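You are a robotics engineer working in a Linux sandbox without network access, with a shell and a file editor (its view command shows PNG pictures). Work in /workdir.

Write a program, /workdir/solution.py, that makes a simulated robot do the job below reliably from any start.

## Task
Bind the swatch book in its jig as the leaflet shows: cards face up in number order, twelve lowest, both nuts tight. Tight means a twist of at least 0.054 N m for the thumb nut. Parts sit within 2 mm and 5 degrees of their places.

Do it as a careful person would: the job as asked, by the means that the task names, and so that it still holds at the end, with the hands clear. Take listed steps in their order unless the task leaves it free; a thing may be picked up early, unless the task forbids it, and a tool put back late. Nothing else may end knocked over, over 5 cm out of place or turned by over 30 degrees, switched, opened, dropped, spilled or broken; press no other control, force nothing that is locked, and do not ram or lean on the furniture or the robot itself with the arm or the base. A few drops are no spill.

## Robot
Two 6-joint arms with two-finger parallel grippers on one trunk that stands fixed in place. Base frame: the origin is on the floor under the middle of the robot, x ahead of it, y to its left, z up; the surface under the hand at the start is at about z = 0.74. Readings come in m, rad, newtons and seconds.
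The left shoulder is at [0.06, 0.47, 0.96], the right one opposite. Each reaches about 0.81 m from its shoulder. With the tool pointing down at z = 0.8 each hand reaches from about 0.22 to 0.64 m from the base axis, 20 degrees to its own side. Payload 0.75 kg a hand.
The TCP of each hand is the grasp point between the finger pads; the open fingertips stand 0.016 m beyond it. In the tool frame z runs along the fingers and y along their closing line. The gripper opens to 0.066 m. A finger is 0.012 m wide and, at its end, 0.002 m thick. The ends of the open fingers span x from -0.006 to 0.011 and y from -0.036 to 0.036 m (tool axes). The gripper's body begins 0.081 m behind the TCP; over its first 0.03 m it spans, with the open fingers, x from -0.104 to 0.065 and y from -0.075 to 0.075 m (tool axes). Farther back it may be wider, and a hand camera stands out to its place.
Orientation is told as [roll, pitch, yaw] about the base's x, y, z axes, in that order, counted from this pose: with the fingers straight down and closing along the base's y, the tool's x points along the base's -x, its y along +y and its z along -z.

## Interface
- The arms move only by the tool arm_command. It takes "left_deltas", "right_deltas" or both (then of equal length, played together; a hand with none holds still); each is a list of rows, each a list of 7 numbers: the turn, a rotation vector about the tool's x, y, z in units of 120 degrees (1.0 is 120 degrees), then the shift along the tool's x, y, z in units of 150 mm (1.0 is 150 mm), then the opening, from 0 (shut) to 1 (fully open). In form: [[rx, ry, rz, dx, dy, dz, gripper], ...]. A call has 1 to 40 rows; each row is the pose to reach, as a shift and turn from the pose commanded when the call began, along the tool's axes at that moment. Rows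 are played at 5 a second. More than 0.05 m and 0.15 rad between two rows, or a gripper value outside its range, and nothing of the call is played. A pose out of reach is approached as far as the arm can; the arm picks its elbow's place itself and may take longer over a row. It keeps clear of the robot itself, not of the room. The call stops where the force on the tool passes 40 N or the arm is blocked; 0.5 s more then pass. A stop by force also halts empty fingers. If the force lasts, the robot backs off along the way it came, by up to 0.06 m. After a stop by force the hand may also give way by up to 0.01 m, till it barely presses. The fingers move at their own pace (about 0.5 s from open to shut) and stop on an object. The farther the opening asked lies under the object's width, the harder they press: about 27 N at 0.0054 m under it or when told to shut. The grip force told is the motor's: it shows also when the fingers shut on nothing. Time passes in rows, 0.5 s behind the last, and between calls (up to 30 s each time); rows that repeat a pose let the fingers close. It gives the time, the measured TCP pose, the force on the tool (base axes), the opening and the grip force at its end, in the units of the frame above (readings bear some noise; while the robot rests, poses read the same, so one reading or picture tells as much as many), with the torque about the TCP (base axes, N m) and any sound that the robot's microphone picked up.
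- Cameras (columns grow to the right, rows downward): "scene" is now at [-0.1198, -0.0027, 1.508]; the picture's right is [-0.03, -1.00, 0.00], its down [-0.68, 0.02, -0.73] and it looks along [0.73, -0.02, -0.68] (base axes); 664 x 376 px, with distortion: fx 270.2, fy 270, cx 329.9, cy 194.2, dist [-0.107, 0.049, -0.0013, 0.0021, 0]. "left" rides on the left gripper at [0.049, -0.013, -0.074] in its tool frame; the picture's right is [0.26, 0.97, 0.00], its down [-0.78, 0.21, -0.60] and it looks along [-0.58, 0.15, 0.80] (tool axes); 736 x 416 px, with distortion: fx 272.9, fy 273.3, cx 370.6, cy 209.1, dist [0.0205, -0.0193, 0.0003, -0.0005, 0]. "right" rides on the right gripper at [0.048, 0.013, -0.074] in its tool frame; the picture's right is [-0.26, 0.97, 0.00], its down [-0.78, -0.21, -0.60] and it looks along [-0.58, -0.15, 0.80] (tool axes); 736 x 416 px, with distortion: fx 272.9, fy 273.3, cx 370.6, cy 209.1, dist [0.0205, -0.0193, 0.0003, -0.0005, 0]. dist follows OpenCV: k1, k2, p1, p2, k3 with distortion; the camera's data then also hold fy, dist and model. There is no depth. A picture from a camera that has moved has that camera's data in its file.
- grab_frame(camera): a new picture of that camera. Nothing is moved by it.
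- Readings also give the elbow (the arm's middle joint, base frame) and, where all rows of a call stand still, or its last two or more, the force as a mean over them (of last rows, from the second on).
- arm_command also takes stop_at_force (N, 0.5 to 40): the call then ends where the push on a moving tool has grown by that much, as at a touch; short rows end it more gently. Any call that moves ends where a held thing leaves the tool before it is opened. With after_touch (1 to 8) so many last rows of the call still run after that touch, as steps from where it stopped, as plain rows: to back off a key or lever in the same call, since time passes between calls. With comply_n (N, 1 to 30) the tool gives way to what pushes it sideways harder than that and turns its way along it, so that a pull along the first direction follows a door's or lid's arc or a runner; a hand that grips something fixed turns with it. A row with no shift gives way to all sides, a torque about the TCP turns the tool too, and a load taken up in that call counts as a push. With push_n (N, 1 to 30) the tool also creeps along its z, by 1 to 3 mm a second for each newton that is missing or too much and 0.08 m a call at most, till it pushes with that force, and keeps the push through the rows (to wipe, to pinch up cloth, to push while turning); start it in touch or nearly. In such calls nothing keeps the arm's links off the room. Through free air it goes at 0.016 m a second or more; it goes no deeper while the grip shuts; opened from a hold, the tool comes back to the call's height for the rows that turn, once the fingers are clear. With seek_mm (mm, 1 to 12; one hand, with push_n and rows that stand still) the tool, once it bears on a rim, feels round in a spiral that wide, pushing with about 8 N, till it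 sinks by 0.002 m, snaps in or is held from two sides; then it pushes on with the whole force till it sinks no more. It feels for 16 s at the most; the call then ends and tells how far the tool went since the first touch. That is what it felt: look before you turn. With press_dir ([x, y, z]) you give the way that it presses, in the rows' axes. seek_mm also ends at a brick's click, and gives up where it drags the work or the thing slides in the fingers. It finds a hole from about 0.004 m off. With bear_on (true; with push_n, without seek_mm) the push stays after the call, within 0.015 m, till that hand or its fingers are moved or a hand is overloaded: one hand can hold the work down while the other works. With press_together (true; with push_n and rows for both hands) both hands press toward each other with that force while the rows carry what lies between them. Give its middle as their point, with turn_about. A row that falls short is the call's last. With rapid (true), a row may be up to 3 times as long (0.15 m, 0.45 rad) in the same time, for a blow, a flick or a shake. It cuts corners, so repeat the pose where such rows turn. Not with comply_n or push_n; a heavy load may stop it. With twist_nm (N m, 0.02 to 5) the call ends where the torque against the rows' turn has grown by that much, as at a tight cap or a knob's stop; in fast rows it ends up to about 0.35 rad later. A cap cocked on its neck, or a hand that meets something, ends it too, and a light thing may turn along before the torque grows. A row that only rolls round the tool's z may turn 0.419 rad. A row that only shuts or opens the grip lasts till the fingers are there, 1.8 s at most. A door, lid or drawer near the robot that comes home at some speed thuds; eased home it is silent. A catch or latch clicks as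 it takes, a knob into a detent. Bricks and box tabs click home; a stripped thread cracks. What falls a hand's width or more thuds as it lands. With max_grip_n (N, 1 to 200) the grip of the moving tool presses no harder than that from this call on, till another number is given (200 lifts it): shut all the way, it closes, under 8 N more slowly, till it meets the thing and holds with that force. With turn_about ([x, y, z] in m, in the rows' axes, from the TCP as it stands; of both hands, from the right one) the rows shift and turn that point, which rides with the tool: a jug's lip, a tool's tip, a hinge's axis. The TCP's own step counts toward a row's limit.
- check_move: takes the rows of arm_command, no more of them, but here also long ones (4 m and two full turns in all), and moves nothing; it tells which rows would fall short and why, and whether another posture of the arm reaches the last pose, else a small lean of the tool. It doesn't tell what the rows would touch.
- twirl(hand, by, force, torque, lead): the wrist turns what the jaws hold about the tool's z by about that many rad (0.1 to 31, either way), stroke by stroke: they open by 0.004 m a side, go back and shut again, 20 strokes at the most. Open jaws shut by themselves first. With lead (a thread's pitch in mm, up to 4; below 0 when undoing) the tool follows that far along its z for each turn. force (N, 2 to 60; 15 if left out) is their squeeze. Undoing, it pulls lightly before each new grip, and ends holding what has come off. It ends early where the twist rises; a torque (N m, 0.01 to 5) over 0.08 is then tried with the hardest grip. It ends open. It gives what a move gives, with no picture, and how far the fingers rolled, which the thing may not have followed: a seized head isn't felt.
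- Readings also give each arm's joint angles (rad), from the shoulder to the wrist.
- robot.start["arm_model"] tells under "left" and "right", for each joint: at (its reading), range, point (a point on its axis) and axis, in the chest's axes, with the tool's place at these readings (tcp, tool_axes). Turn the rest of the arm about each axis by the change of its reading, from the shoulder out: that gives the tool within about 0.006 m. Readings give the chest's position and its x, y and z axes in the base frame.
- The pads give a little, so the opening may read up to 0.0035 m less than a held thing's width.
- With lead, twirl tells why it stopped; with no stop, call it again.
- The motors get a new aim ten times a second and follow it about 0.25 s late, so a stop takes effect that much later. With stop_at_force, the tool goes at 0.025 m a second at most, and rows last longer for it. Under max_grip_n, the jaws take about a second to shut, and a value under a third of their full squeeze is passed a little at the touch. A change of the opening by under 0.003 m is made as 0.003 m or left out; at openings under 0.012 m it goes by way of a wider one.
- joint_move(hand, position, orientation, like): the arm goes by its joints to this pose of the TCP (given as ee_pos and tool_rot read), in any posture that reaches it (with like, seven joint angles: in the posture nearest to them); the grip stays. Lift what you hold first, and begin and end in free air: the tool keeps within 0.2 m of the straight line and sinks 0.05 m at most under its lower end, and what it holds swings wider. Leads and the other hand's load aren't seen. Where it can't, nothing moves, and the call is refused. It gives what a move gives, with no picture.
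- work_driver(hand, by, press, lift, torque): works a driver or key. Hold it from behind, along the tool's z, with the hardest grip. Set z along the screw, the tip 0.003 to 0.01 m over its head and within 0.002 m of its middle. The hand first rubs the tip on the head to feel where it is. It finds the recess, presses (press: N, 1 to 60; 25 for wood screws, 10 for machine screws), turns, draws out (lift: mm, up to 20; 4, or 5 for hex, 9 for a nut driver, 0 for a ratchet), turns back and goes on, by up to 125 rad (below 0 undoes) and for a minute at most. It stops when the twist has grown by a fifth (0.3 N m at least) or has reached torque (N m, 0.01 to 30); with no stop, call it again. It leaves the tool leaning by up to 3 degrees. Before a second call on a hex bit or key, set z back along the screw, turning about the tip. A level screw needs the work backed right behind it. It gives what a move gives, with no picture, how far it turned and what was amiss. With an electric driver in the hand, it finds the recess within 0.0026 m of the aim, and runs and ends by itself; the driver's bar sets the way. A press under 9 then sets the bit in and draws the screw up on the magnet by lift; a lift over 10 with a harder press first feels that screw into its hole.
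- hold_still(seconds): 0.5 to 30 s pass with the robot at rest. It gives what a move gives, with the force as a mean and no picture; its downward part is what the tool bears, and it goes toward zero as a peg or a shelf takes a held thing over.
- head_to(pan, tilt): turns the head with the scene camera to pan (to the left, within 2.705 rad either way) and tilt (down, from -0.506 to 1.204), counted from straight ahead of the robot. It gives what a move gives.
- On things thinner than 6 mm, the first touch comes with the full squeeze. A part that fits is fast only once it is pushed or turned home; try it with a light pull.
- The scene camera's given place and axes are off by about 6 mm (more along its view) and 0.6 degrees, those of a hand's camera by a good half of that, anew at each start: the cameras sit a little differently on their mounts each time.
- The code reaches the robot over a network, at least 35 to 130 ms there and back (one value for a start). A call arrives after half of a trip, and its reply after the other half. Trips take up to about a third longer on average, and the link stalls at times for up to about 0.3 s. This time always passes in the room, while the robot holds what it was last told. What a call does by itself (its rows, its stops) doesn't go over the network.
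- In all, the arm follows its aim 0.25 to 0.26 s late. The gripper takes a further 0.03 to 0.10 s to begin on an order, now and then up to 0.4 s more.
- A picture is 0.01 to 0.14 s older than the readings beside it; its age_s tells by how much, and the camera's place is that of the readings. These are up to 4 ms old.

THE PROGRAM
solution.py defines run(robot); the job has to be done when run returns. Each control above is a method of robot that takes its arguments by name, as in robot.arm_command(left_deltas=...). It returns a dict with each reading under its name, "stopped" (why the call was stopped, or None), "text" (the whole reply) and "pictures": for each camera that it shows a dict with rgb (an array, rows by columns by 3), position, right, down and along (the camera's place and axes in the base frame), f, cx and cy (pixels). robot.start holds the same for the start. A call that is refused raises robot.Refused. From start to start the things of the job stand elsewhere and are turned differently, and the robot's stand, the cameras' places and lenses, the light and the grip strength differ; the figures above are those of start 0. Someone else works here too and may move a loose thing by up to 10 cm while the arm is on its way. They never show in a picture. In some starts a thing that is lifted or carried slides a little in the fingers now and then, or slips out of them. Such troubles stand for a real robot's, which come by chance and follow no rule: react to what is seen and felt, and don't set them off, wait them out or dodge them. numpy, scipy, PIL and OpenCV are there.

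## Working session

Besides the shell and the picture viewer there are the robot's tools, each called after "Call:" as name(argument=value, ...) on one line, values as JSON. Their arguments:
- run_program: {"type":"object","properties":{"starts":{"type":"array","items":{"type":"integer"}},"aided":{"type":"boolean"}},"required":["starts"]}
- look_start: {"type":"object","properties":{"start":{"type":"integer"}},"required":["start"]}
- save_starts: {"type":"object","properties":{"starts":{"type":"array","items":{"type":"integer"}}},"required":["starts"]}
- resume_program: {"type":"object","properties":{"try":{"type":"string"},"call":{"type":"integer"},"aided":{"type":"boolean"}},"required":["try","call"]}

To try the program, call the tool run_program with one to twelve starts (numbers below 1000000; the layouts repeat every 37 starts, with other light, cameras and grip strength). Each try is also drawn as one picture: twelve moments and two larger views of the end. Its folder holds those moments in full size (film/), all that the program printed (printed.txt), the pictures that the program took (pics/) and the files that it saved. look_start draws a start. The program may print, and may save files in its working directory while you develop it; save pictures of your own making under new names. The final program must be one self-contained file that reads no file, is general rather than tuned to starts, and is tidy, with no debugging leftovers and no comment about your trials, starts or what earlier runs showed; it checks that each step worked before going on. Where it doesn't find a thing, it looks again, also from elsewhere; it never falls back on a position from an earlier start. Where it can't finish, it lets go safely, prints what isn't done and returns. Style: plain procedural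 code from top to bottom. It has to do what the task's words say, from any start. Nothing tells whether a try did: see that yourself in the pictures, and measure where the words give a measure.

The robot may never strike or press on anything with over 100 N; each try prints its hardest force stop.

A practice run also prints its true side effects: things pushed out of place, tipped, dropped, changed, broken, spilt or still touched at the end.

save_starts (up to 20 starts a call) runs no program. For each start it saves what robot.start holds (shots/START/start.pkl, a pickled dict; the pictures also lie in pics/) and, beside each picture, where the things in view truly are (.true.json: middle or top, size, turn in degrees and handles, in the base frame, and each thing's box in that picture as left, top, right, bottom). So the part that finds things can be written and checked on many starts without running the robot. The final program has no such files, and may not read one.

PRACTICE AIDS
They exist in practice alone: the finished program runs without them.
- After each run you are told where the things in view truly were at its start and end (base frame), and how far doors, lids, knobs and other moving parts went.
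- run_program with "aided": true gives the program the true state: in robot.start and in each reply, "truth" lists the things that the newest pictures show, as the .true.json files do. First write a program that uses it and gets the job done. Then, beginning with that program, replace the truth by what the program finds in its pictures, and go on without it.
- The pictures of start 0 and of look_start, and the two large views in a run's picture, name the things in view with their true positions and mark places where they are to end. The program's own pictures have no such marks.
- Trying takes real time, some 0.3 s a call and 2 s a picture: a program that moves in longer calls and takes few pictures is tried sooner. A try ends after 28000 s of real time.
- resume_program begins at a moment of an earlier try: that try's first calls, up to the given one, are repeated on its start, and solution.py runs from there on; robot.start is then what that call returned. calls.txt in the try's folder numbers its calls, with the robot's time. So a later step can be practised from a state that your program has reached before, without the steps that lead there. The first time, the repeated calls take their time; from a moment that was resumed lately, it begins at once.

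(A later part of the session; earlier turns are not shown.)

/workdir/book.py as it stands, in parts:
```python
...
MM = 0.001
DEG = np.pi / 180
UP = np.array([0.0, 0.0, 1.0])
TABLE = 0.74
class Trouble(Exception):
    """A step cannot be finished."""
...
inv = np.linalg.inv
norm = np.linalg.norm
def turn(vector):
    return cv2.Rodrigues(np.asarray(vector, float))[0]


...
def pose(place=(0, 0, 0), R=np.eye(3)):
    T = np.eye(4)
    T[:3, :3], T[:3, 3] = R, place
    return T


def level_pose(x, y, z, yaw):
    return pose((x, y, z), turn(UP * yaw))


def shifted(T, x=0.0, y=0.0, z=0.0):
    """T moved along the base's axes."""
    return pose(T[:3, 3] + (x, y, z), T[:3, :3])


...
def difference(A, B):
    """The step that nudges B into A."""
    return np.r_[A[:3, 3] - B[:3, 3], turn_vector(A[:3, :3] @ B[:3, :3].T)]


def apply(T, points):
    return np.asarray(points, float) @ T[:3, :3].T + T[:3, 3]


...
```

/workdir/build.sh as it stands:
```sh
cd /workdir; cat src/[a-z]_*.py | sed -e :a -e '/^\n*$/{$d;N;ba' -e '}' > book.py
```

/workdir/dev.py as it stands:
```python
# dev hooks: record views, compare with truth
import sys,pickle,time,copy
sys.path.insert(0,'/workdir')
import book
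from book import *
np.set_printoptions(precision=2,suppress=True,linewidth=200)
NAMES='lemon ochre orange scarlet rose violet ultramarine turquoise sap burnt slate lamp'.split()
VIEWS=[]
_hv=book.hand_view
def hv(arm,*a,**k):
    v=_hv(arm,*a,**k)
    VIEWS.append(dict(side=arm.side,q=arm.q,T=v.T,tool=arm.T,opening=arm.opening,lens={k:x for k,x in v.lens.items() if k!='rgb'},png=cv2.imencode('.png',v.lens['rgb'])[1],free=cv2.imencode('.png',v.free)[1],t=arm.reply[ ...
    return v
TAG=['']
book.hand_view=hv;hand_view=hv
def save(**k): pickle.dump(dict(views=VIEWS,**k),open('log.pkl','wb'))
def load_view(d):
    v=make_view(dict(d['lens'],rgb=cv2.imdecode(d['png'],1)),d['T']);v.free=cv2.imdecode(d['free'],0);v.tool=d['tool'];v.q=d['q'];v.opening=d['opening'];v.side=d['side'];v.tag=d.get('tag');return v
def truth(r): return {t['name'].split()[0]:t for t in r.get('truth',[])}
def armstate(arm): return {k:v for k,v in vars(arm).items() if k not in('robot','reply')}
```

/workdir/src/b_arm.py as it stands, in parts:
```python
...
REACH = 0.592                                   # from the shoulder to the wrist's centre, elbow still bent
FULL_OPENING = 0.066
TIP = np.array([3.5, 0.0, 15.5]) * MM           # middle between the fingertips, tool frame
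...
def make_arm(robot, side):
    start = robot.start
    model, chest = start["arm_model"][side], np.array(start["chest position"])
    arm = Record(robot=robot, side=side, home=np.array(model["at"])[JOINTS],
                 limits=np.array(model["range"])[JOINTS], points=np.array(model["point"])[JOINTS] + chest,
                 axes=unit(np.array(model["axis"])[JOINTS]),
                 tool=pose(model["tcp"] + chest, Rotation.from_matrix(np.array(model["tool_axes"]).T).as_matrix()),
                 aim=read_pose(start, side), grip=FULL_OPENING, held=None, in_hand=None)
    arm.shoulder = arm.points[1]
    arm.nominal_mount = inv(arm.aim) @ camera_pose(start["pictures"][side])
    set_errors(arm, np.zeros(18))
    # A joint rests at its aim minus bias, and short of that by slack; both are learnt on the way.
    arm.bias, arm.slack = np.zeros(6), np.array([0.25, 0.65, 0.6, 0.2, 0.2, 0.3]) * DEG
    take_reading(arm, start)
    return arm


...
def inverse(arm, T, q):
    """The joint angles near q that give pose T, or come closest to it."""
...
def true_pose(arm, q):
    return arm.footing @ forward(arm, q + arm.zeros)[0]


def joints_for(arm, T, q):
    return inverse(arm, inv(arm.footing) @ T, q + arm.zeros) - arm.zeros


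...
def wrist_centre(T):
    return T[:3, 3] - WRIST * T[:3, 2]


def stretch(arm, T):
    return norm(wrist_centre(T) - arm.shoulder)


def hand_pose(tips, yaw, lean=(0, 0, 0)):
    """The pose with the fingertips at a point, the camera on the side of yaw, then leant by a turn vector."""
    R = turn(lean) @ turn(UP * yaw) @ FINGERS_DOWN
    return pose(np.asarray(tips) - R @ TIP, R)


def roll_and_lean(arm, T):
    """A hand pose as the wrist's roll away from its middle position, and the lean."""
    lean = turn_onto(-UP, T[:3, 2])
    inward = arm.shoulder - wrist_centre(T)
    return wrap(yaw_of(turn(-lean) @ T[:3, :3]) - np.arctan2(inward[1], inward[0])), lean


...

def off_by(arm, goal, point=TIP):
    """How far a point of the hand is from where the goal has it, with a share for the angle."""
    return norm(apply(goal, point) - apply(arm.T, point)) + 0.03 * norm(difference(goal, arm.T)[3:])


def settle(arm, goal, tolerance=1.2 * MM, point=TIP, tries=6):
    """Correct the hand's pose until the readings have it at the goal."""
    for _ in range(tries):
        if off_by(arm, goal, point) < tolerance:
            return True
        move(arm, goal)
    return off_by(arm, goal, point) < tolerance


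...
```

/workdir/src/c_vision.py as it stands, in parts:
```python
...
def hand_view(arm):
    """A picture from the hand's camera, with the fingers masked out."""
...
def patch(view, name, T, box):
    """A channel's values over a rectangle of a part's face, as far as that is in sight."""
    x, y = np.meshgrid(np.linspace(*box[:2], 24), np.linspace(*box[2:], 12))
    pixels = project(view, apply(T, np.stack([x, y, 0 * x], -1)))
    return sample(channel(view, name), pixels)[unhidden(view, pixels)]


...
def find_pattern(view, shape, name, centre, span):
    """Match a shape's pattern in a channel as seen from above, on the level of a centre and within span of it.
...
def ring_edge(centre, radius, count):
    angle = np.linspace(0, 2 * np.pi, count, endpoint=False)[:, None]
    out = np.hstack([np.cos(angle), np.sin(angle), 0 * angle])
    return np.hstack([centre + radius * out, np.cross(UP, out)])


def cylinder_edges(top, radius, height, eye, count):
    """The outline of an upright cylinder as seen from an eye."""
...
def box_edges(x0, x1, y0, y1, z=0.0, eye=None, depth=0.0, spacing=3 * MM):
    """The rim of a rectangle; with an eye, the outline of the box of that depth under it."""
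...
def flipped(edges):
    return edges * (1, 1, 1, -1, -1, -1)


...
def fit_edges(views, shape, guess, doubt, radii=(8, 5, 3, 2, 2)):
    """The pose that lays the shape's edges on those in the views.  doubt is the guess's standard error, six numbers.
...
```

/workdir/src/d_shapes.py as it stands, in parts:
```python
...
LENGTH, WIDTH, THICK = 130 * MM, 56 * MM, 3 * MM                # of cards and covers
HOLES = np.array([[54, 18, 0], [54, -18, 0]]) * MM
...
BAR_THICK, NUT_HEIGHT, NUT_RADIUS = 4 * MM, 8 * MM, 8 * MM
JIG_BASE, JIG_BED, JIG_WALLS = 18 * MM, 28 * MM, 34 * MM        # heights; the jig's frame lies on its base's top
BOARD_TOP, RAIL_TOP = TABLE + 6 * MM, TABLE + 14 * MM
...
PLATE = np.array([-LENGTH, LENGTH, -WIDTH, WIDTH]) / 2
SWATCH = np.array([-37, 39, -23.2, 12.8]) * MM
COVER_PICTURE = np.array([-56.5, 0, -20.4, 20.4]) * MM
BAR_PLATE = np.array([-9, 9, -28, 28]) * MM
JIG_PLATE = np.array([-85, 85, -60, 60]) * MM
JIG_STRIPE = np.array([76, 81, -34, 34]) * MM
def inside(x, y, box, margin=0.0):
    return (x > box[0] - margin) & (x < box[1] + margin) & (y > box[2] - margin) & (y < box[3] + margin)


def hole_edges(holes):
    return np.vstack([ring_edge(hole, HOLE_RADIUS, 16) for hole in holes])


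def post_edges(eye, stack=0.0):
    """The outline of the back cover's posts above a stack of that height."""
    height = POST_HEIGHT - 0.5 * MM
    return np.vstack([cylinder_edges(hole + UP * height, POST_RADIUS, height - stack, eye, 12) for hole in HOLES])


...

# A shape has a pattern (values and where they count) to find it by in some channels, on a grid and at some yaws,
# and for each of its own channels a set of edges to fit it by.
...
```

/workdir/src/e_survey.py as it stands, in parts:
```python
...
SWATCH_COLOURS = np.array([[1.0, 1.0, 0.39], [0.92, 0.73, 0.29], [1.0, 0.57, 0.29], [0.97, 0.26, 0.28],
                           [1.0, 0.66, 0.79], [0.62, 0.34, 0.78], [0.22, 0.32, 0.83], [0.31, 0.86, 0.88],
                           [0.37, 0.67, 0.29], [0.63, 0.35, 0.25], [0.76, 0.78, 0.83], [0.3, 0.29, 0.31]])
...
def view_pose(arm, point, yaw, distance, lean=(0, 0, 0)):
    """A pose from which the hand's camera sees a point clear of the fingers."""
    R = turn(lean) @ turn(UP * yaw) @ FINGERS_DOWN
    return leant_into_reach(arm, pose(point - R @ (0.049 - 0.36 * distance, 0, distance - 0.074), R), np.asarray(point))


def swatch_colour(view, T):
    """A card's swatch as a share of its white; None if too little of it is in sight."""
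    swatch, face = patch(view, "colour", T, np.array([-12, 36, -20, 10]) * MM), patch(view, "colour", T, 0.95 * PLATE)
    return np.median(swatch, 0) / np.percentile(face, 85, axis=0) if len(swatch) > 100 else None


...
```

```bash
cd /workdir
python - <<'E'
s=open('/workdir/src/d_shapes.py').read()
s=s[:s.index("# A shape has a pattern")]+'''def brass_share(view, T, box):
    """How much of a rectangle looks like brass, be it yellow or agleam."""
    brass, dark = patch(view, "brass", T, box), patch(view, "dark", T, box)
    return ((brass > 0.25) | ((dark < 0.03) & (brass > 0.04))).sum() / max(len(brass), 1)


def navy_share(view, T, box):
    navy = patch(view, "navy", T, box)
    return (navy > 0.15).sum() / max(len(navy), 1)


def rectangle(x, y, length, width):
    return np.array([x - length / 2, x + length / 2, y - width / 2, y + width / 2]) * MM


def grip(x, y, yaw, width, depths, cost=0.0):
    """Where the fingertips go on a part, the camera's side, and how deep under its face they may go, the best first."""
    return Record(at=np.array([x, y, 0.0]) * MM, yaw=yaw * DEG, width=width * MM, depths=np.array(depths) * MM, cost=cost)


# A shape is found by its pattern (values, and where they count) in some channels, on a grid and at some yaws.  It is
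# fitted by one set of edges for each of its channels, and known by its stuff.  Its tops are rectangles at some heights.
ALL_ROUND = np.arange(0, 360, 15) * DEG
PLATE_GRIPS = [grip(x, 0, 0, 56, (6, 4.5, 3), abs(x - 20) / 40) for x in (20, 5, -10, -25)]
CARD = Record(
    pattern=card_pattern, found_in=["white"], radius=80 * MM, grid=4 * MM, yaws=ALL_ROUND, channels=["white"],
    edges=lambda eye: [np.vstack([box_edges(*PLATE), flipped(hole_edges(HOLES)),
                                  flipped(box_edges(*SWATCH, spacing=5 * MM))])],
    stuff=lambda view, T: 1.0, tops=[(0, PLATE)], thick=THICK, grips=PLATE_GRIPS, force=10)
FRONT = Record(
    pattern=lambda x, y: (1.0 * inside(x, y, PLATE) - inside(x, y, COVER_PICTURE), inside(x, y, PLATE, 7 * MM)),
    found_in=["navy"], radius=80 * MM, grid=4 * MM, yaws=ALL_ROUND, channels=["navy", "white"],
    edges=lambda eye: [box_edges(*PLATE, eye=eye, depth=THICK), box_edges(*COVER_PICTURE)],
    stuff=lambda view, T: navy_share(view, T, rectangle(32, 0, 56, 50)), tops=[(0, PLATE)], thick=THICK,
    grips=PLATE_GRIPS, force=10)
BACK = Record(
    pattern=lambda x, y: (1.0 * inside(x, y, PLATE), inside(x, y, PLATE, 10 * MM)),
    found_in=["navy"], radius=84 * MM, grid=4 * MM, yaws=ALL_ROUND[:12], channels=["navy", "colour"],
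    edges=lambda eye: [box_edges(*PLATE, eye=eye, depth=THICK), post_edges(eye)],
    stuff=lambda view, T: navy_share(view, T, 0.9 * PLATE) ** 2,
    tops=[(0, PLATE)] + [(z * MM, rectangle(54, y, 5, 5)) for y in (18, -18) for z in (20, 35, 50)], thick=THICK,
    grips=[grip(54, 0, yaw, 41, (-18, -28), yaw / 360) for yaw in (0, 180)]
    + [grip(54, y, yaw, 5, (-22, -30), 3.0) for y in (18, -18) for yaw in range(0, 360, 30)], force=20)
BAR = Record(
    pattern=bar_pattern, found_in=["brass", "dark"], radius=35 * MM, grid=2 * MM, yaws=ALL_ROUND[:12],
    channels=["colour", "colour"],
    edges=lambda eye: [box_edges(*BAR_PLATE, eye=eye, depth=BAR_THICK, spacing=2 * MM), hole_edges(HOLES * (0, 1, 0))],
    stuff=lambda view, T: brass_share(view, T, 0.85 * BAR_PLATE), tops=[(0, BAR_PLATE)], thick=BAR_THICK,
    grips=[grip(0, y, yaw, 18, (5, 4), abs(y) / 8) for y in (0, 10, -10, 20, -20) for yaw in (90, 270)]
    + [grip(0, 0, yaw, 56, (5, 4), 0.5) for yaw in (0, 180)], force=20)
NUT = Record(
    pattern=nut_pattern, found_in=["brass", "dark", "white"], radius=14 * MM, grid=1 * MM, yaws=[0.0],
    channels=["colour", "dark"],
    edges=lambda eye: [cylinder_edges(np.zeros(3), NUT_RADIUS, NUT_HEIGHT, eye, 32), ring_edge(np.zeros(3), 2.7 * MM, 16)],
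    stuff=lambda view, T: brass_share(view, T, rectangle(0, 0, 11, 11)),
    tops=[(0, rectangle(0, 0, a, b)) for a, b in ((16, 7), (12, 12), (7, 16))], thick=NUT_HEIGHT,
    grips=[grip(0, 0, yaw, 16, (6.5, 5)) for yaw in range(0, 360, 20)], force=15)
JIG = Record(
    pattern=lambda x, y: (0.4 * inside(x, y, JIG_PLATE) + inside(x, y, JIG_STRIPE), inside(x, y, JIG_PLATE, 12 * MM)),
    found_in=["red"], radius=120 * MM, grid=4 * MM, yaws=np.arange(0, 360, 10) * DEG, channels=["red", "red"],
    edges=lambda eye: [box_edges(*JIG_PLATE, eye=eye, depth=JIG_BASE), box_edges(*JIG_STRIPE, spacing=2 * MM)],
    stuff=lambda view, T: 1.0, thick=JIG_BASE,
    tops=[(0, JIG_PLATE), (JIG_BED, rectangle(0, 0, 130, 48))] + [(JIG_WALLS, rectangle(x, 0, 5, 68)) for x in (69.5, -69.5)]
    + [(JIG_WALLS, rectangle(x, y, 14, 4)) for x in (60, -60) for y in (32, -32)],
    grips=[grip(x, 0, yaw, 48, (-1.5,), abs(x) / 30) for x in (0, 20, -20, 35, -35) for yaw in (0, 180)], force=200)
RAILS = [(x + side * 45, y) for x in (75, -75) for y in (123, 41, -41, -123) for side in (1, -1)]
BOARD = Record(
    tops=[(0, rectangle(0, 0, 300, 322))] + [(RAIL_TOP - BOARD_TOP, rectangle(x, y, 8, 44)) for x, y in RAILS], force=20)
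LEAFLET = Record(tops=[(z * MM, rectangle(0, -z / 4 - 50, 340, 100)) for z in (40, 80, 120, 160, 240)])


'''
s=s.replace("JIG_BASE, JIG_BED, JIG_WALLS = 18 * MM, 28 * MM, 34 * MM        # heights; the jig's frame lies on its base's top","JIG_BASE, JIG_BED, JIG_WALLS = 18 * MM, 10 * MM, 16 * MM        # the base's height, and heights over the base")
open('/workdir/src/d_shapes.py','w').write(s)
s=open('/workdir/src/e_survey.py').read()
s=s.replace('patch(view, "colour", T, 0.95 * PLATE)','patch(view, "colour", T, rectangle(15, 0, 70, 53))')
open('/workdir/src/e_survey.py','w').write(s)
E
cat > src/f_find.py <<'E'
# ---------------------------------------------------------------- finding the things

LEVEL = np.r_[[8 * MM] * 2, 0.7 * MM, [0.4 * DEG] * 2, 6 * DEG]     # doubts of a pose whose height is known,
LOOSE = np.r_[[8 * MM] * 3, [10 * DEG] * 2, 6 * DEG]                # of one that is guessed from a pattern
NEAR = np.r_[[3 * MM] * 2, 1.5 * MM, [2 * DEG] * 2, 3 * DEG]        # and of one that was measured before
FOUND = 0.72                                                        # the score from which a fit is believed


def make_thing(name, shape, T=None, number=None):
    return Record(name=name, shape=shape, T=T, number=number, placed=False)


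def colour_fits(job, card, colour):
    """Is this the swatch of that card rather than that of another one which is still to be bound?"""
    misses = {other.number: norm(colour - SWATCH_COLOURS[other.number - 1])
              for other in job.things if other.number and (not other.placed or other.number == card.number + 1)}
    return misses[card.number] < min(0.45, min(misses.values()) + 0.1)


def fit_thing(job, views, thing, guess, doubt, radii=(8, 5, 3, 2, 2)):
    """Fit a thing to the views from a guess, and give the fit a score between 0 and 1."""
    fit = fit_edges(views, thing.shape, guess, doubt, radii)
    stuff = max(thing.shape.stuff(view, fit.T) for view in views)
    fit.score = fit.support * min(1.0, fit.seen / 0.45) * min(1.0, stuff / 0.75)
    colour = swatch_colour(views[-1], fit.T) if thing.number else None
    twins = [other for other in job.things if other is not thing and other.shape is thing.shape is NUT and other.T is not None]
    if (colour is not None and not colour_fits(job, thing, colour)) or fit.T[2, 3] < TABLE - 8 * MM \
            or any(norm(twin.T[:2, 3] - fit.T[:2, 3]) < 12 * MM for twin in twins):
        fit.score = 0.0
    return fit


def ranked(fits):
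    return sorted(fits, key=lambda fit: -fit.score)


def look_for(job, view, thing, centre, span):
    """The fits of a thing in a view within span of a centre, the best first."""
    shape = thing.shape
    levels = [TABLE + JIG_BASE if shape is JIG else TABLE + 13 * MM]
    if shape is not JIG and job.jig.T is not None and norm(job.jig.T[:2, 3] - centre[:2]) < span + 0.08:
        levels += [TABLE + 40 * MM, TABLE + 70 * MM][:1 + job.back.placed]
    guesses = [guess @ level_pose(0, 0, 0, yaw) for level in levels for name in shape.found_in
               for guess in find_pattern(view, shape, name, (*centre[:2], level), span)[:8 if thing.number else 4]
               for yaw in (0, np.pi)[:1 + (shape is BACK)]]
    fits = ranked(fit_thing(job, [view], thing, guess, LEVEL if shape is JIG else LOOSE) for guess in guesses)
    if shape is not JIG and not any(fit.score > 0.88 for fit in fits):
        likely = sorted(guesses, key=lambda guess: -shape.stuff(view, guess))[:2] + [fit.T for fit in fits[:2]]
        tilts = [pose(R=turn(np.array(way) * 16 * DEG)) for way in ((1, 0, 0), (-1, 0, 0), (0, 1, 0), (0, -1, 0))]
        fits += [fit_thing(job, [view], thing, T @ tilt, LOOSE) for T in likely for tilt in tilts]
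    return ranked(fits)


def facing_yaw(arm, point):
    """The yaw at which the hand has its camera toward its shoulder."""
    return np.arctan2(*(arm.shoulder - point)[1::-1])


def nearer_arm(job, point):
    return min(job.arms, key=lambda arm: norm(arm.shoulder - point))


def close_look(job, thing, point, span):
    """Look for a thing near a point from two sides, and tell if it was found."""
    arm, views, fits = nearer_arm(job, point), [], []
    distance = 0.13 + 0.75 * min(thing.shape.radius, 0.1) + 0.8 * max(0.0, span - 0.04)
    for swing in (-30 * DEG, 35 * DEG):
        travel(job, arm, view_pose(arm, point, facing_yaw(arm, point) + swing, distance))
        views.append(hand_view(arm))
        fits = ranked(fits + look_for(job, views[-1], thing, point, span)[:3])
        if fits and fits[0].score > 0.6:
            point = fits[0].T[:3, 3]
    fits = ranked(fit_thing(job, views, thing, fit.T, LEVEL if thing.shape is JIG else LOOSE) for fit in fits)
    if fits and fits[0].score > FOUND:
        thing.T = fits[0].T
        return True
    return False


def search(job, things, near):
    """Look over the table, beginning near a point, until all of the things are found."""
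    missing = list(things)
    spots = [np.array([x, y, TABLE]) for x in (0.28, 0.42, 0.56, 0.68) for y in np.arange(-0.55, 0.56, 0.22)]
    spots.sort(key=lambda spot: norm(spot - near))
    for swing, spot in itertools.product((0, 60 * DEG), spots):
        arm = nearer_arm(job, spot)
        travel(job, arm, view_pose(arm, spot, facing_yaw(arm, spot) + swing, 0.25))
        view = hand_view(arm)
        for thing in list(missing):
            for fit in look_for(job, view, thing, spot, 0.2)[:1]:
                if fit.score > 0.5 and close_look(job, thing, fit.T[:3, 3], 0.03):
                    missing.remove(thing)
                    if thing.shape is NUT:
                        continue
        if not missing:
            return
    raise Trouble("not found: " + ", ".join(thing.name for thing in missing))


def locate(job, thing):
    """Find a thing again that is not where it was."""
    point = np.r_[thing.T[:2, 3], np.clip(thing.T[2, 3], TABLE, TABLE + 0.05)]
    if not (close_look(job, thing, point, 0.04) or close_look(job, thing, point, 0.15)):
        search(job, [thing], point)


E
cat > src/g_plan.py <<'E'
# ---------------------------------------------------------------- planning grasps

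# Points on one finger (y from its inner face) and on the gripper's body, in the tool frame.
FINGER_POINTS = np.array([(x, y, z) for z, xs, out in ((15.5, (-1, 3.5, 8.3), 2.3), (10, (-3, 3.5, 9.5), 4.8),
                                                       (2, (-6, 2, 11), 8), (-8, (-9.5, 2, 13), 12), (-20, (-14, -4, 6, 16), 17),
                                                       (-35, (-19, -7, 6, 19), 24), (-50, (-24, -8, 10, 30), 30))
                          for x in xs for y in (0, out / 2, out)]) * MM
BODY_POINTS = np.array([(x, y, z) for x in (-104, -70, -35, 0, 35, 65) for y in range(-75, 76, 25) for z in (-81, -111)]
                       + [(x, y, -68) for x in (35, 50, 65) for y in (-30, 0, 30)]) * MM
HOVER = 35 * MM


def ground(job, points, margin=0.0, without=()):
    """The height of whatever stands on the table at or within a margin of the points."""
    heights = np.full(points.shape[:-1], TABLE)
    for thing in job.things:
        if thing.T is None or any(thing is other for other in without):
            continue
        into = inv(thing.T[:2, :2]).T
        for z, box in thing.shape.tops:
            origin = apply(thing.T, UP * z)
            local = (points[..., :2] - origin[:2]) @ into
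            top = origin[2] + local @ thing.T[2, :2]
            heights = np.where(inside(local[..., 0], local[..., 1], box, margin), np.maximum(heights, top), heights)
    return heights


def finger_points(opening):
    return np.vstack([(FINGER_POINTS + (0, opening / 2, 0)) * (1, side, 1) for side in (1, -1)])


def is_clear(job, points, margin, without=()):
    return np.all(points[:, 2] > ground(job, points, margin, without) - 0.3 * MM)


def crowding(job, thing, hand, width, opening):
    """A cost that grows as the fingers come closer to other things, or None if the hand would hit one."""
    if is_clear(job, apply(hand, BODY_POINTS) - UP * 8 * MM, 12 * MM):
        for cost, margin in ((0.0, 2.9 * MM), (1.0, 1.9 * MM), (3.0, 0.9 * MM)):
            if is_clear(job, apply(hand, finger_points(opening)), margin) \
                    and is_clear(job, apply(hand, finger_points(width)), margin, [thing]):
                return cost
    return None


def strain(arm, hand, rise):
    """A cost that grows as the arm nears its limits at a pose and up to a rise above it, or None beyond them."""
    farthest = max(stretch(arm, hand), stretch(arm, shifted(hand, z=rise)))
    roll = roll_and_lean(arm, hand)[0]
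    if farthest > REACH or abs(roll) > 165 * DEG:
        return None
    away = wrist_centre(hand) - arm.shoulder
    q = joints_for(arm, hand, np.r_[np.arctan2(away[1], away[0]) - arm.heading, arm.home[1:3], 0, arm.home[4], -roll])
    if off_by(hand, true_pose(arm, q)) > 0.5 * MM or abs(q[5]) > 168 * DEG or q[4] < 12 * DEG:
        return None
    return max(0.0, farthest - REACH + 0.025) / 0.012 + max(0.0, 30 * DEG - q[4]) / (10 * DEG) + (roll / np.pi) ** 2


def grasps(thing, arms, leans):
    """All ways to take a thing that the arms are long enough for, the best first."""
    options = []
    for hold, lean in itertools.product(thing.shape.grips, leans):
        across = turn(UP * hold.yaw)[:, 1]
        for rank, depth in enumerate(hold.depths):
            hand = hand_pose(hold.at + UP * (4.7 * MM * abs(np.sin(lean)) - depth), hold.yaw, across * lean)
            if thing.shape is NUT and lean == 0:
                hand[:2, 3] = 0
            options += [Record(arm=arm, hand=hand, width=hold.width, depth=depth,
                               cost=hold.cost + 0.7 * rank + (lean / (22 * DEG)) ** 2)
                        for arm in arms if stretch(arm, thing.T @ hand) < REACH]
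    return sorted(options, key=lambda option: option.cost)


def plan_grasp(job, thing, goals=None, arms=None, leans=np.arange(-40, 41, 5) * DEG):
    """The best grasp of a thing, in its own frame, with which the hand also gets to one of the goals; or None."""
    best = None
    for option in grasps(thing, arms or job.arms, leans):
        if best and option.cost >= best.cost:
            break
        arm, hand = option.arm, thing.T @ option.hand
        ends = [(0.0, None)] if goals is None else [(strain(arm, goal @ option.hand, 0.06), goal) for goal in goals]
        ends = [end for end in ends if end[0] is not None]
        start = strain(arm, hand, HOVER) if ends else None
        if start is None:
            continue
        end, goal = min(ends, key=lambda end: end[0])
        for extra, gap in ((0.0, 10 * MM), (0.8, 6 * MM)):
            opening = min(option.width + gap + 8 * MM * (option.width < 6 * MM), FULL_OPENING)
            crowd = crowding(job, thing, hand, option.width, opening)
            if crowd is not None and (best is None or option.cost + start + end + crowd + extra < best.cost):
                best = Record(**{**vars(option), "cost": option.cost + start + end + crowd + extra}, opening=opening, goal=goal)
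    return best


E
python - <<'E'
s=open('/workdir/src/b_arm.py').read()
s=s.replace('''def off_by(arm, goal, point=TIP):
    """How far a point of the hand is from where the goal has it, with a share for the angle."""
    return norm(apply(goal, point) - apply(arm.T, point)) + 0.03 * norm(difference(goal, arm.T)[3:])
''','''def off_by(goal, T, points=TIP):
    """How far points of a hand at T are from where the goal has them."""
    return norm(apply(goal, points) - apply(T, points), axis=-1).max()
''').replace("off_by(arm, goal, point)","off_by(goal, arm.T, points)").replace("point=TIP, tries","points=TIP, tries")
s=s.replace("    arm.shoulder = arm.points[1]\n","""    arm.shoulder = arm.points[1]
    arm.heading = np.arctan2(*(wrist_centre(arm.tool) - arm.shoulder)[1::-1]) - arm.home[0]
""")
open('/workdir/src/b_arm.py','w').write(s)
E
sh build.sh; python - <<'E'
from dev import *
class Rb: pass
r=Rb();r.start=pickle.load(open('shots/0/start.pkl','rb'))
for s in('left','right'):
    a=make_arm(r,s);print(a.limits.T/DEG,a.home/DEG,a.heading/DEG,a.axes[0],a.shoulder)
    for yaw in(90,200):
        H=hand_pose((.4,.2*np.sign(a.shoulder[1]),.76),yaw*DEG);away=wrist_centre(H)-a.shoulder;print(roll_and_lean(a,H)[0]/DEG,np.arctan2(away[1],away[0])/DEG,joints_for(a,H,a.home)/DEG)
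    print(inverse(a,hand_pose((.23,.362*np.sign(a.shoulder[1]),.76),np.pi),a.home)/DEG)
print(r.start['arm_model']['right'].keys())
E
```

```text
[[-175. -104.    2. -175. -105. -175.]
 [ 175.   70.  178.  175.  126.  175.]] [51.41 14.58 72.36  0.01 94.4  51.16] -102.82303605865631 [ 0.  0. -1.] [0.06 0.47 0.96]
-51.19862979002805 -38.801370209971964 [ 38.81  33.4   99.05  -0.05  47.58 -51.2 ]
58.04914356955704 -38.04914356955703 [38.05 33.35 99.15  0.05 47.52 57.96]
[ 31.87   5.82 151.74   0.07  22.48  31.76]
[[-175. -104.    2. -175. -105. -175.]
 [ 175.   70.  178.  175.  126.  175.]] [50.97 11.16 83.49  0.02 86.38 50.65] 0.0077643681276594705 [0. 0. 1.] [ 0.06 -0.47  0.96]
-128.11923945313077 38.11923945313074 [ 38.11  32.81 100.22   0.05  46.95 128.04]
-18.337283175647173 38.33728317564715 [38.34 33.6  98.66  0.02 47.79 18.28]
[ 31.95   5.84 151.68   0.06  22.51  31.85]
dict_keys(['at', 'range', 'point', 'axis', 'slides', 'tcp', 'tool_axes'])
```

```bash
cd /workdir; ls; ls src; wc -l src/*; cat build.sh
```

```text
__pycache__
an1.py
an2.py
an3.py
an4.py
an5.py
an6.py
an7.py
an8.py
book.py
boxfit.py
build.sh
col.pkl
dev.py
fing.pkl
fing.py
lay.py
mont.py
pics
reach.py
rect.py
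runs
shots
show.py
solution.py
src
start0
t1.py
t2.py
t3.py
t4.py
tab.py
vis.py
a_head.py
b_arm.py
c_vision.py
d_shapes.py
e_survey.py
f_find.py
g_plan.py
   88 src/a_head.py
  190 src/b_arm.py
  210 src/c_vision.py
  129 src/d_shapes.py
  107 src/e_survey.py
  106 src/f_find.py
   94 src/g_plan.py
  924 total
cd /workdir; cat src/[a-z]_*.py | sed -e :a -e '/^\n*$/{$d;N;ba' -e '}' > book.py
```

```bash
cd /workdir; cat src/a_head.py src/b_arm.py
```

```text
"""Bind the swatch book in its jig: back cover, cards 12 to 1, front cover, spine bar, two thumb nuts.

Lengths are in metres and poses are 4 x 4 matrices in the base frame.  A flat part's frame lies in the
middle of its upper face, with x toward the spine and z up.
"""
import itertools
from types import SimpleNamespace as Record

import cv2
import numpy as np
from scipy.optimize import least_squares, linear_sum_assignment
from scipy.spatial.transform import Rotation

MM = 0.001
DEG = np.pi / 180
UP = np.array([0.0, 0.0, 1.0])
TABLE = 0.74


class Trouble(Exception):
    """A step cannot be finished."""


# ---------------------------------------------------------------- geometry

inv = np.linalg.inv
norm = np.linalg.norm


def turn(vector):
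    return cv2.Rodrigues(np.asarray(vector, float))[0]


def turn_vector(R):
    return Rotation.from_matrix(R).as_rotvec()


def pose(place=(0, 0, 0), R=np.eye(3)):
    T = np.eye(4)
    T[:3, :3], T[:3, 3] = R, place
    return T


def level_pose(x, y, z, yaw):
    return pose((x, y, z), turn(UP * yaw))


def shifted(T, x=0.0, y=0.0, z=0.0):
    """T moved along the base's axes."""
    return pose(T[:3, 3] + (x, y, z), T[:3, :3])


def nudged(T, step):
    """T moved by step[:3] and turned about its own origin by step[3:], both in the base's axes."""
    return pose(T[:3, 3] + step[:3], turn(step[3:6]) @ T[:3, :3])


def difference(A, B):
    """The step that nudges B into A."""
    return np.r_[A[:3, 3] - B[:3, 3], turn_vector(A[:3, :3] @ B[:3, :3].T)]


def apply(T, points):
    return np.asarray(points, float) @ T[:3, :3].T + T[:3, 3]


def unit(v):
    return v / np.maximum(norm(v, axis=-1, keepdims=True), 1e-12)


def wrap(angle):
    return (angle + np.pi) % (2 * np.pi) - np.pi


def yaw_of(T):
    return np.arctan2(T[1, 0], T[0, 0])


def tilt_of(T):
    return np.arccos(np.clip(abs(T[2, 2]), 0, 1))


def turn_onto(a, b):
    """The shortest turn that takes direction a to direction b, as a vector."""
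    axis = np.cross(a, b)
    return unit(axis) * np.arctan2(norm(axis), a @ b)


# ---------------------------------------------------------------- the arms

JOINTS = [0, 1, 3, 4, 5, 6]                     # the third of the seven readings is no joint
FINGERS_DOWN = np.diag([1.0, -1.0, -1.0])       # tool axes at yaw 0
WRIST = 0.2                                     # from the wrist's centre to the TCP
REACH = 0.592                                   # from the shoulder to the wrist's centre, elbow still bent
FULL_OPENING = 0.066
TIP = np.array([3.5, 0.0, 15.5]) * MM           # middle between the fingertips, tool frame


def read_pose(reply, side):
    R = Rotation.from_euler("xyz", reply[side + "_tool_rot"]).as_matrix() @ np.diag([-1.0, 1.0, -1.0])
    return pose(reply[side + "_ee_pos"], R)


def camera_pose(picture):
    axes = np.stack([picture["right"], picture["down"], picture["along"]], 1)
    return pose(picture["position"], Rotation.from_matrix(axes).as_matrix())


def make_arm(robot, side):
    start = robot.start
    model, chest = start["arm_model"][side], np.array(start["chest position"])
    arm = Record(robot=robot, side=side, home=np.array(model["at"])[JOINTS],
                 limits=np.array(model["range"])[JOINTS], points=np.array(model["point"])[JOINTS] + chest,
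                 axes=unit(np.array(model["axis"])[JOINTS]),
                 tool=pose(model["tcp"] + chest, Rotation.from_matrix(np.array(model["tool_axes"]).T).as_matrix()),
                 aim=read_pose(start, side), grip=FULL_OPENING, held=None, in_hand=None)
    arm.shoulder = arm.points[1]
    arm.heading = np.arctan2(*(wrist_centre(arm.tool) - arm.shoulder)[1::-1]) - arm.home[0]
    arm.nominal_mount = inv(arm.aim) @ camera_pose(start["pictures"][side])
    set_errors(arm, np.zeros(18))
    # A joint rests at its aim minus bias, and short of that by slack; both are learnt on the way.
    arm.bias, arm.slack = np.zeros(6), np.array([0.25, 0.65, 0.6, 0.2, 0.2, 0.3]) * DEG
    take_reading(arm, start)
    return arm


def set_errors(arm, errors):
    """Take on 18 corrections: of the arm's footing, of its joints' zeros and of its camera's mount."""
    arm.footing = nudged(pose(arm.shoulder), errors[:6]) @ pose(-arm.shoulder)
    arm.errors, arm.zeros = errors, errors[6:12]
    arm.mount = nudged(arm.nominal_mount, errors[12:])


def forward(arm, q):
    """The tool's pose at joint angles q, and the Jacobian there."""
    T, axes, points = np.eye(4), np.empty((6, 3)), np.empty((6, 3))
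    for k in range(6):
        axes[k], points[k] = T[:3, :3] @ arm.axes[k], T[:3, :3] @ arm.points[k] + T[:3, 3]
        R = turn(arm.axes[k] * (q[k] - arm.home[k]))
        T = T @ pose(arm.points[k] - R @ arm.points[k], R)
    T = T @ arm.tool
    return T, np.vstack([np.cross(axes, T[:3, 3] - points).T, axes.T])


def inverse(arm, T, q):
    """The joint angles near q that give pose T, or come closest to it."""
    for _ in range(25):
        now, J = forward(arm, q)
        miss = difference(T, now)
        if np.abs(miss).max() < 1e-6:
            break
        step = np.linalg.solve(J.T @ J + 1e-6 * np.eye(6), J.T @ miss)
        q = np.clip(q + step / max(1.0, np.abs(step).max() / 0.4), *arm.limits.T + [[0.05], [-0.05]])
    return q


def true_pose(arm, q):
    return arm.footing @ forward(arm, q + arm.zeros)[0]


def joints_for(arm, T, q):
    return inverse(arm, inv(arm.footing) @ T, q + arm.zeros) - arm.zeros


def take_reading(arm, reply):
    arm.q = inverse(arm, read_pose(reply, arm.side), np.array(reply[arm.side + "_joint angles"])[JOINTS])
    arm.T = true_pose(arm, arm.q)
    arm.opening = reply[arm.side + "_opening"]
    arm.reply = reply


def wrist_centre(T):
    return T[:3, 3] - WRIST * T[:3, 2]


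def stretch(arm, T):
    return norm(wrist_centre(T) - arm.shoulder)


def hand_pose(tips, yaw, lean=(0, 0, 0)):
    """The pose with the fingertips at a point, the camera on the side of yaw, then leant by a turn vector."""
    R = turn(lean) @ turn(UP * yaw) @ FINGERS_DOWN
    return pose(np.asarray(tips) - R @ TIP, R)


def roll_and_lean(arm, T):
    """A hand pose as the wrist's roll away from its middle position, and the lean."""
    lean = turn_onto(-UP, T[:3, 2])
    inward = arm.shoulder - wrist_centre(T)
    return wrap(yaw_of(turn(-lean) @ T[:3, :3]) - np.arctan2(inward[1], inward[0])), lean


def leant_into_reach(arm, T, pivot, limit=REACH - 0.02):
    """T leant away from the shoulder, about a point, as far as it takes to reach it."""
    axis = unit(np.cross(pivot - arm.shoulder, UP))
    for angle in np.arange(0, 56, 2) * DEG:
        leant = pose(pivot, turn(axis * angle)) @ pose(-pivot) @ T
        if stretch(arm, leant) <= limit:
            break
    return leant


def way_between(arm, A, B, step):
    """Poses on a straight way from A to B.  The hand rolls the way round that its wrist allows."""
    (roll_a, lean_a), (roll_b, lean_b) = roll_and_lean(arm, A), roll_and_lean(arm, B)
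    yaw_a, yaw_b = (yaw_of(turn(-lean) @ T[:3, :3]) for lean, T in ((lean_a, A), (lean_b, B)))
    swing = roll_b - roll_a + wrap(yaw_b - yaw_a - roll_b + roll_a)
    tips_a, tips_b = apply(A, TIP), apply(B, TIP)
    count = int(max(norm(tips_b - tips_a) / step, np.hypot(swing, norm(lean_b - lean_a)) / 0.09)) + 1
    return [hand_pose(tips_a + t * (tips_b - tips_a), yaw_a + t * swing, lean_a + t * (lean_b - lean_a))
            for t in np.arange(1, count + 1) / count]


def play(arm, aims, **options):
    """Command the aims in turn, put rows between those that are too far apart, and tell if all were played."""
    path = [arm.aim]
    for aim in aims:
        last, step = path[-1], difference(aim, path[-1])
        count = int(max(norm(step[:3]) / 0.045, norm(step[3:]) / 0.14)) + 1
        path += [nudged(last, step * k / count) for k in range(1, count + 1)]
    for first in range(1, len(path), 40):
        part = path[first:first + 40]
        steps = [inv(arm.aim) @ aim for aim in part]
        rows = [[*map(float, np.r_[turn_vector(S[:3, :3]) / (120 * DEG), S[:3, 3] / 0.15]), arm.grip / FULL_OPENING]
                for S in steps]
        reply = arm.robot.arm_command(**{arm.side + "_deltas": rows}, **options)
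        take_reading(arm, reply)
        if reply["stopped"]:
            arm.aim = forward(arm, arm.q + arm.bias)[0]
            return False
        arm.aim = part[-1]
    return True


def move(arm, *goals, step=0.03, **options):
    """Go through the goals, leading each joint by what friction holds it back.  Tells if the move ran through."""
    aims, T, q, way = [], arm.T, arm.q, np.zeros(6)
    for goal in goals:
        for waypoint in way_between(arm, T, goal, step):
            last, q = q, joints_for(arm, waypoint, q)
            way = np.tanh((q - last) / (0.06 * DEG))
            aims.append(forward(arm, q + arm.bias + arm.slack * way)[0])
        T = goal
    before = arm.q
    done = play(arm, aims, **options)
    if done and not options:
        lag = np.clip(q - arm.q, -0.5 * DEG, 0.5 * DEG) * (np.abs(arm.q - before) > 0.2 * DEG)
        arm.bias += 0.35 * lag
        arm.slack = np.clip(arm.slack + 0.15 * lag * way, 0.05 * DEG, 1.1 * DEG)
    return done


def off_by(goal, T, points=TIP):
    """How far points of a hand at T are from where the goal has them."""
    return norm(apply(goal, points) - apply(T, points), axis=-1).max()


def settle(arm, goal, tolerance=1.2 * MM, points=TIP, tries=6):
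    """Correct the hand's pose until the readings have it at the goal."""
    for _ in range(tries):
        if off_by(goal, arm.T, points) < tolerance:
            return True
        move(arm, goal)
    return off_by(goal, arm.T, points) < tolerance


def set_grip(arm, opening, force=None):
    arm.grip = float(np.clip(opening, 0, FULL_OPENING))
    play(arm, [arm.aim], **({"max_grip_n": force} if force else {}))


def park(arm):
    """Draw the hand up and out of the way of the other arm and of the scene camera."""
    rest = hand_pose((0.28, arm.shoulder[1], 1.0), np.pi)
    if norm(rest[:3, 3] - arm.T[:3, 3]) > 0.03:
        move(arm, shifted(arm.T, z=max(0.0, 0.89 - arm.T[2, 3])), rest)
```

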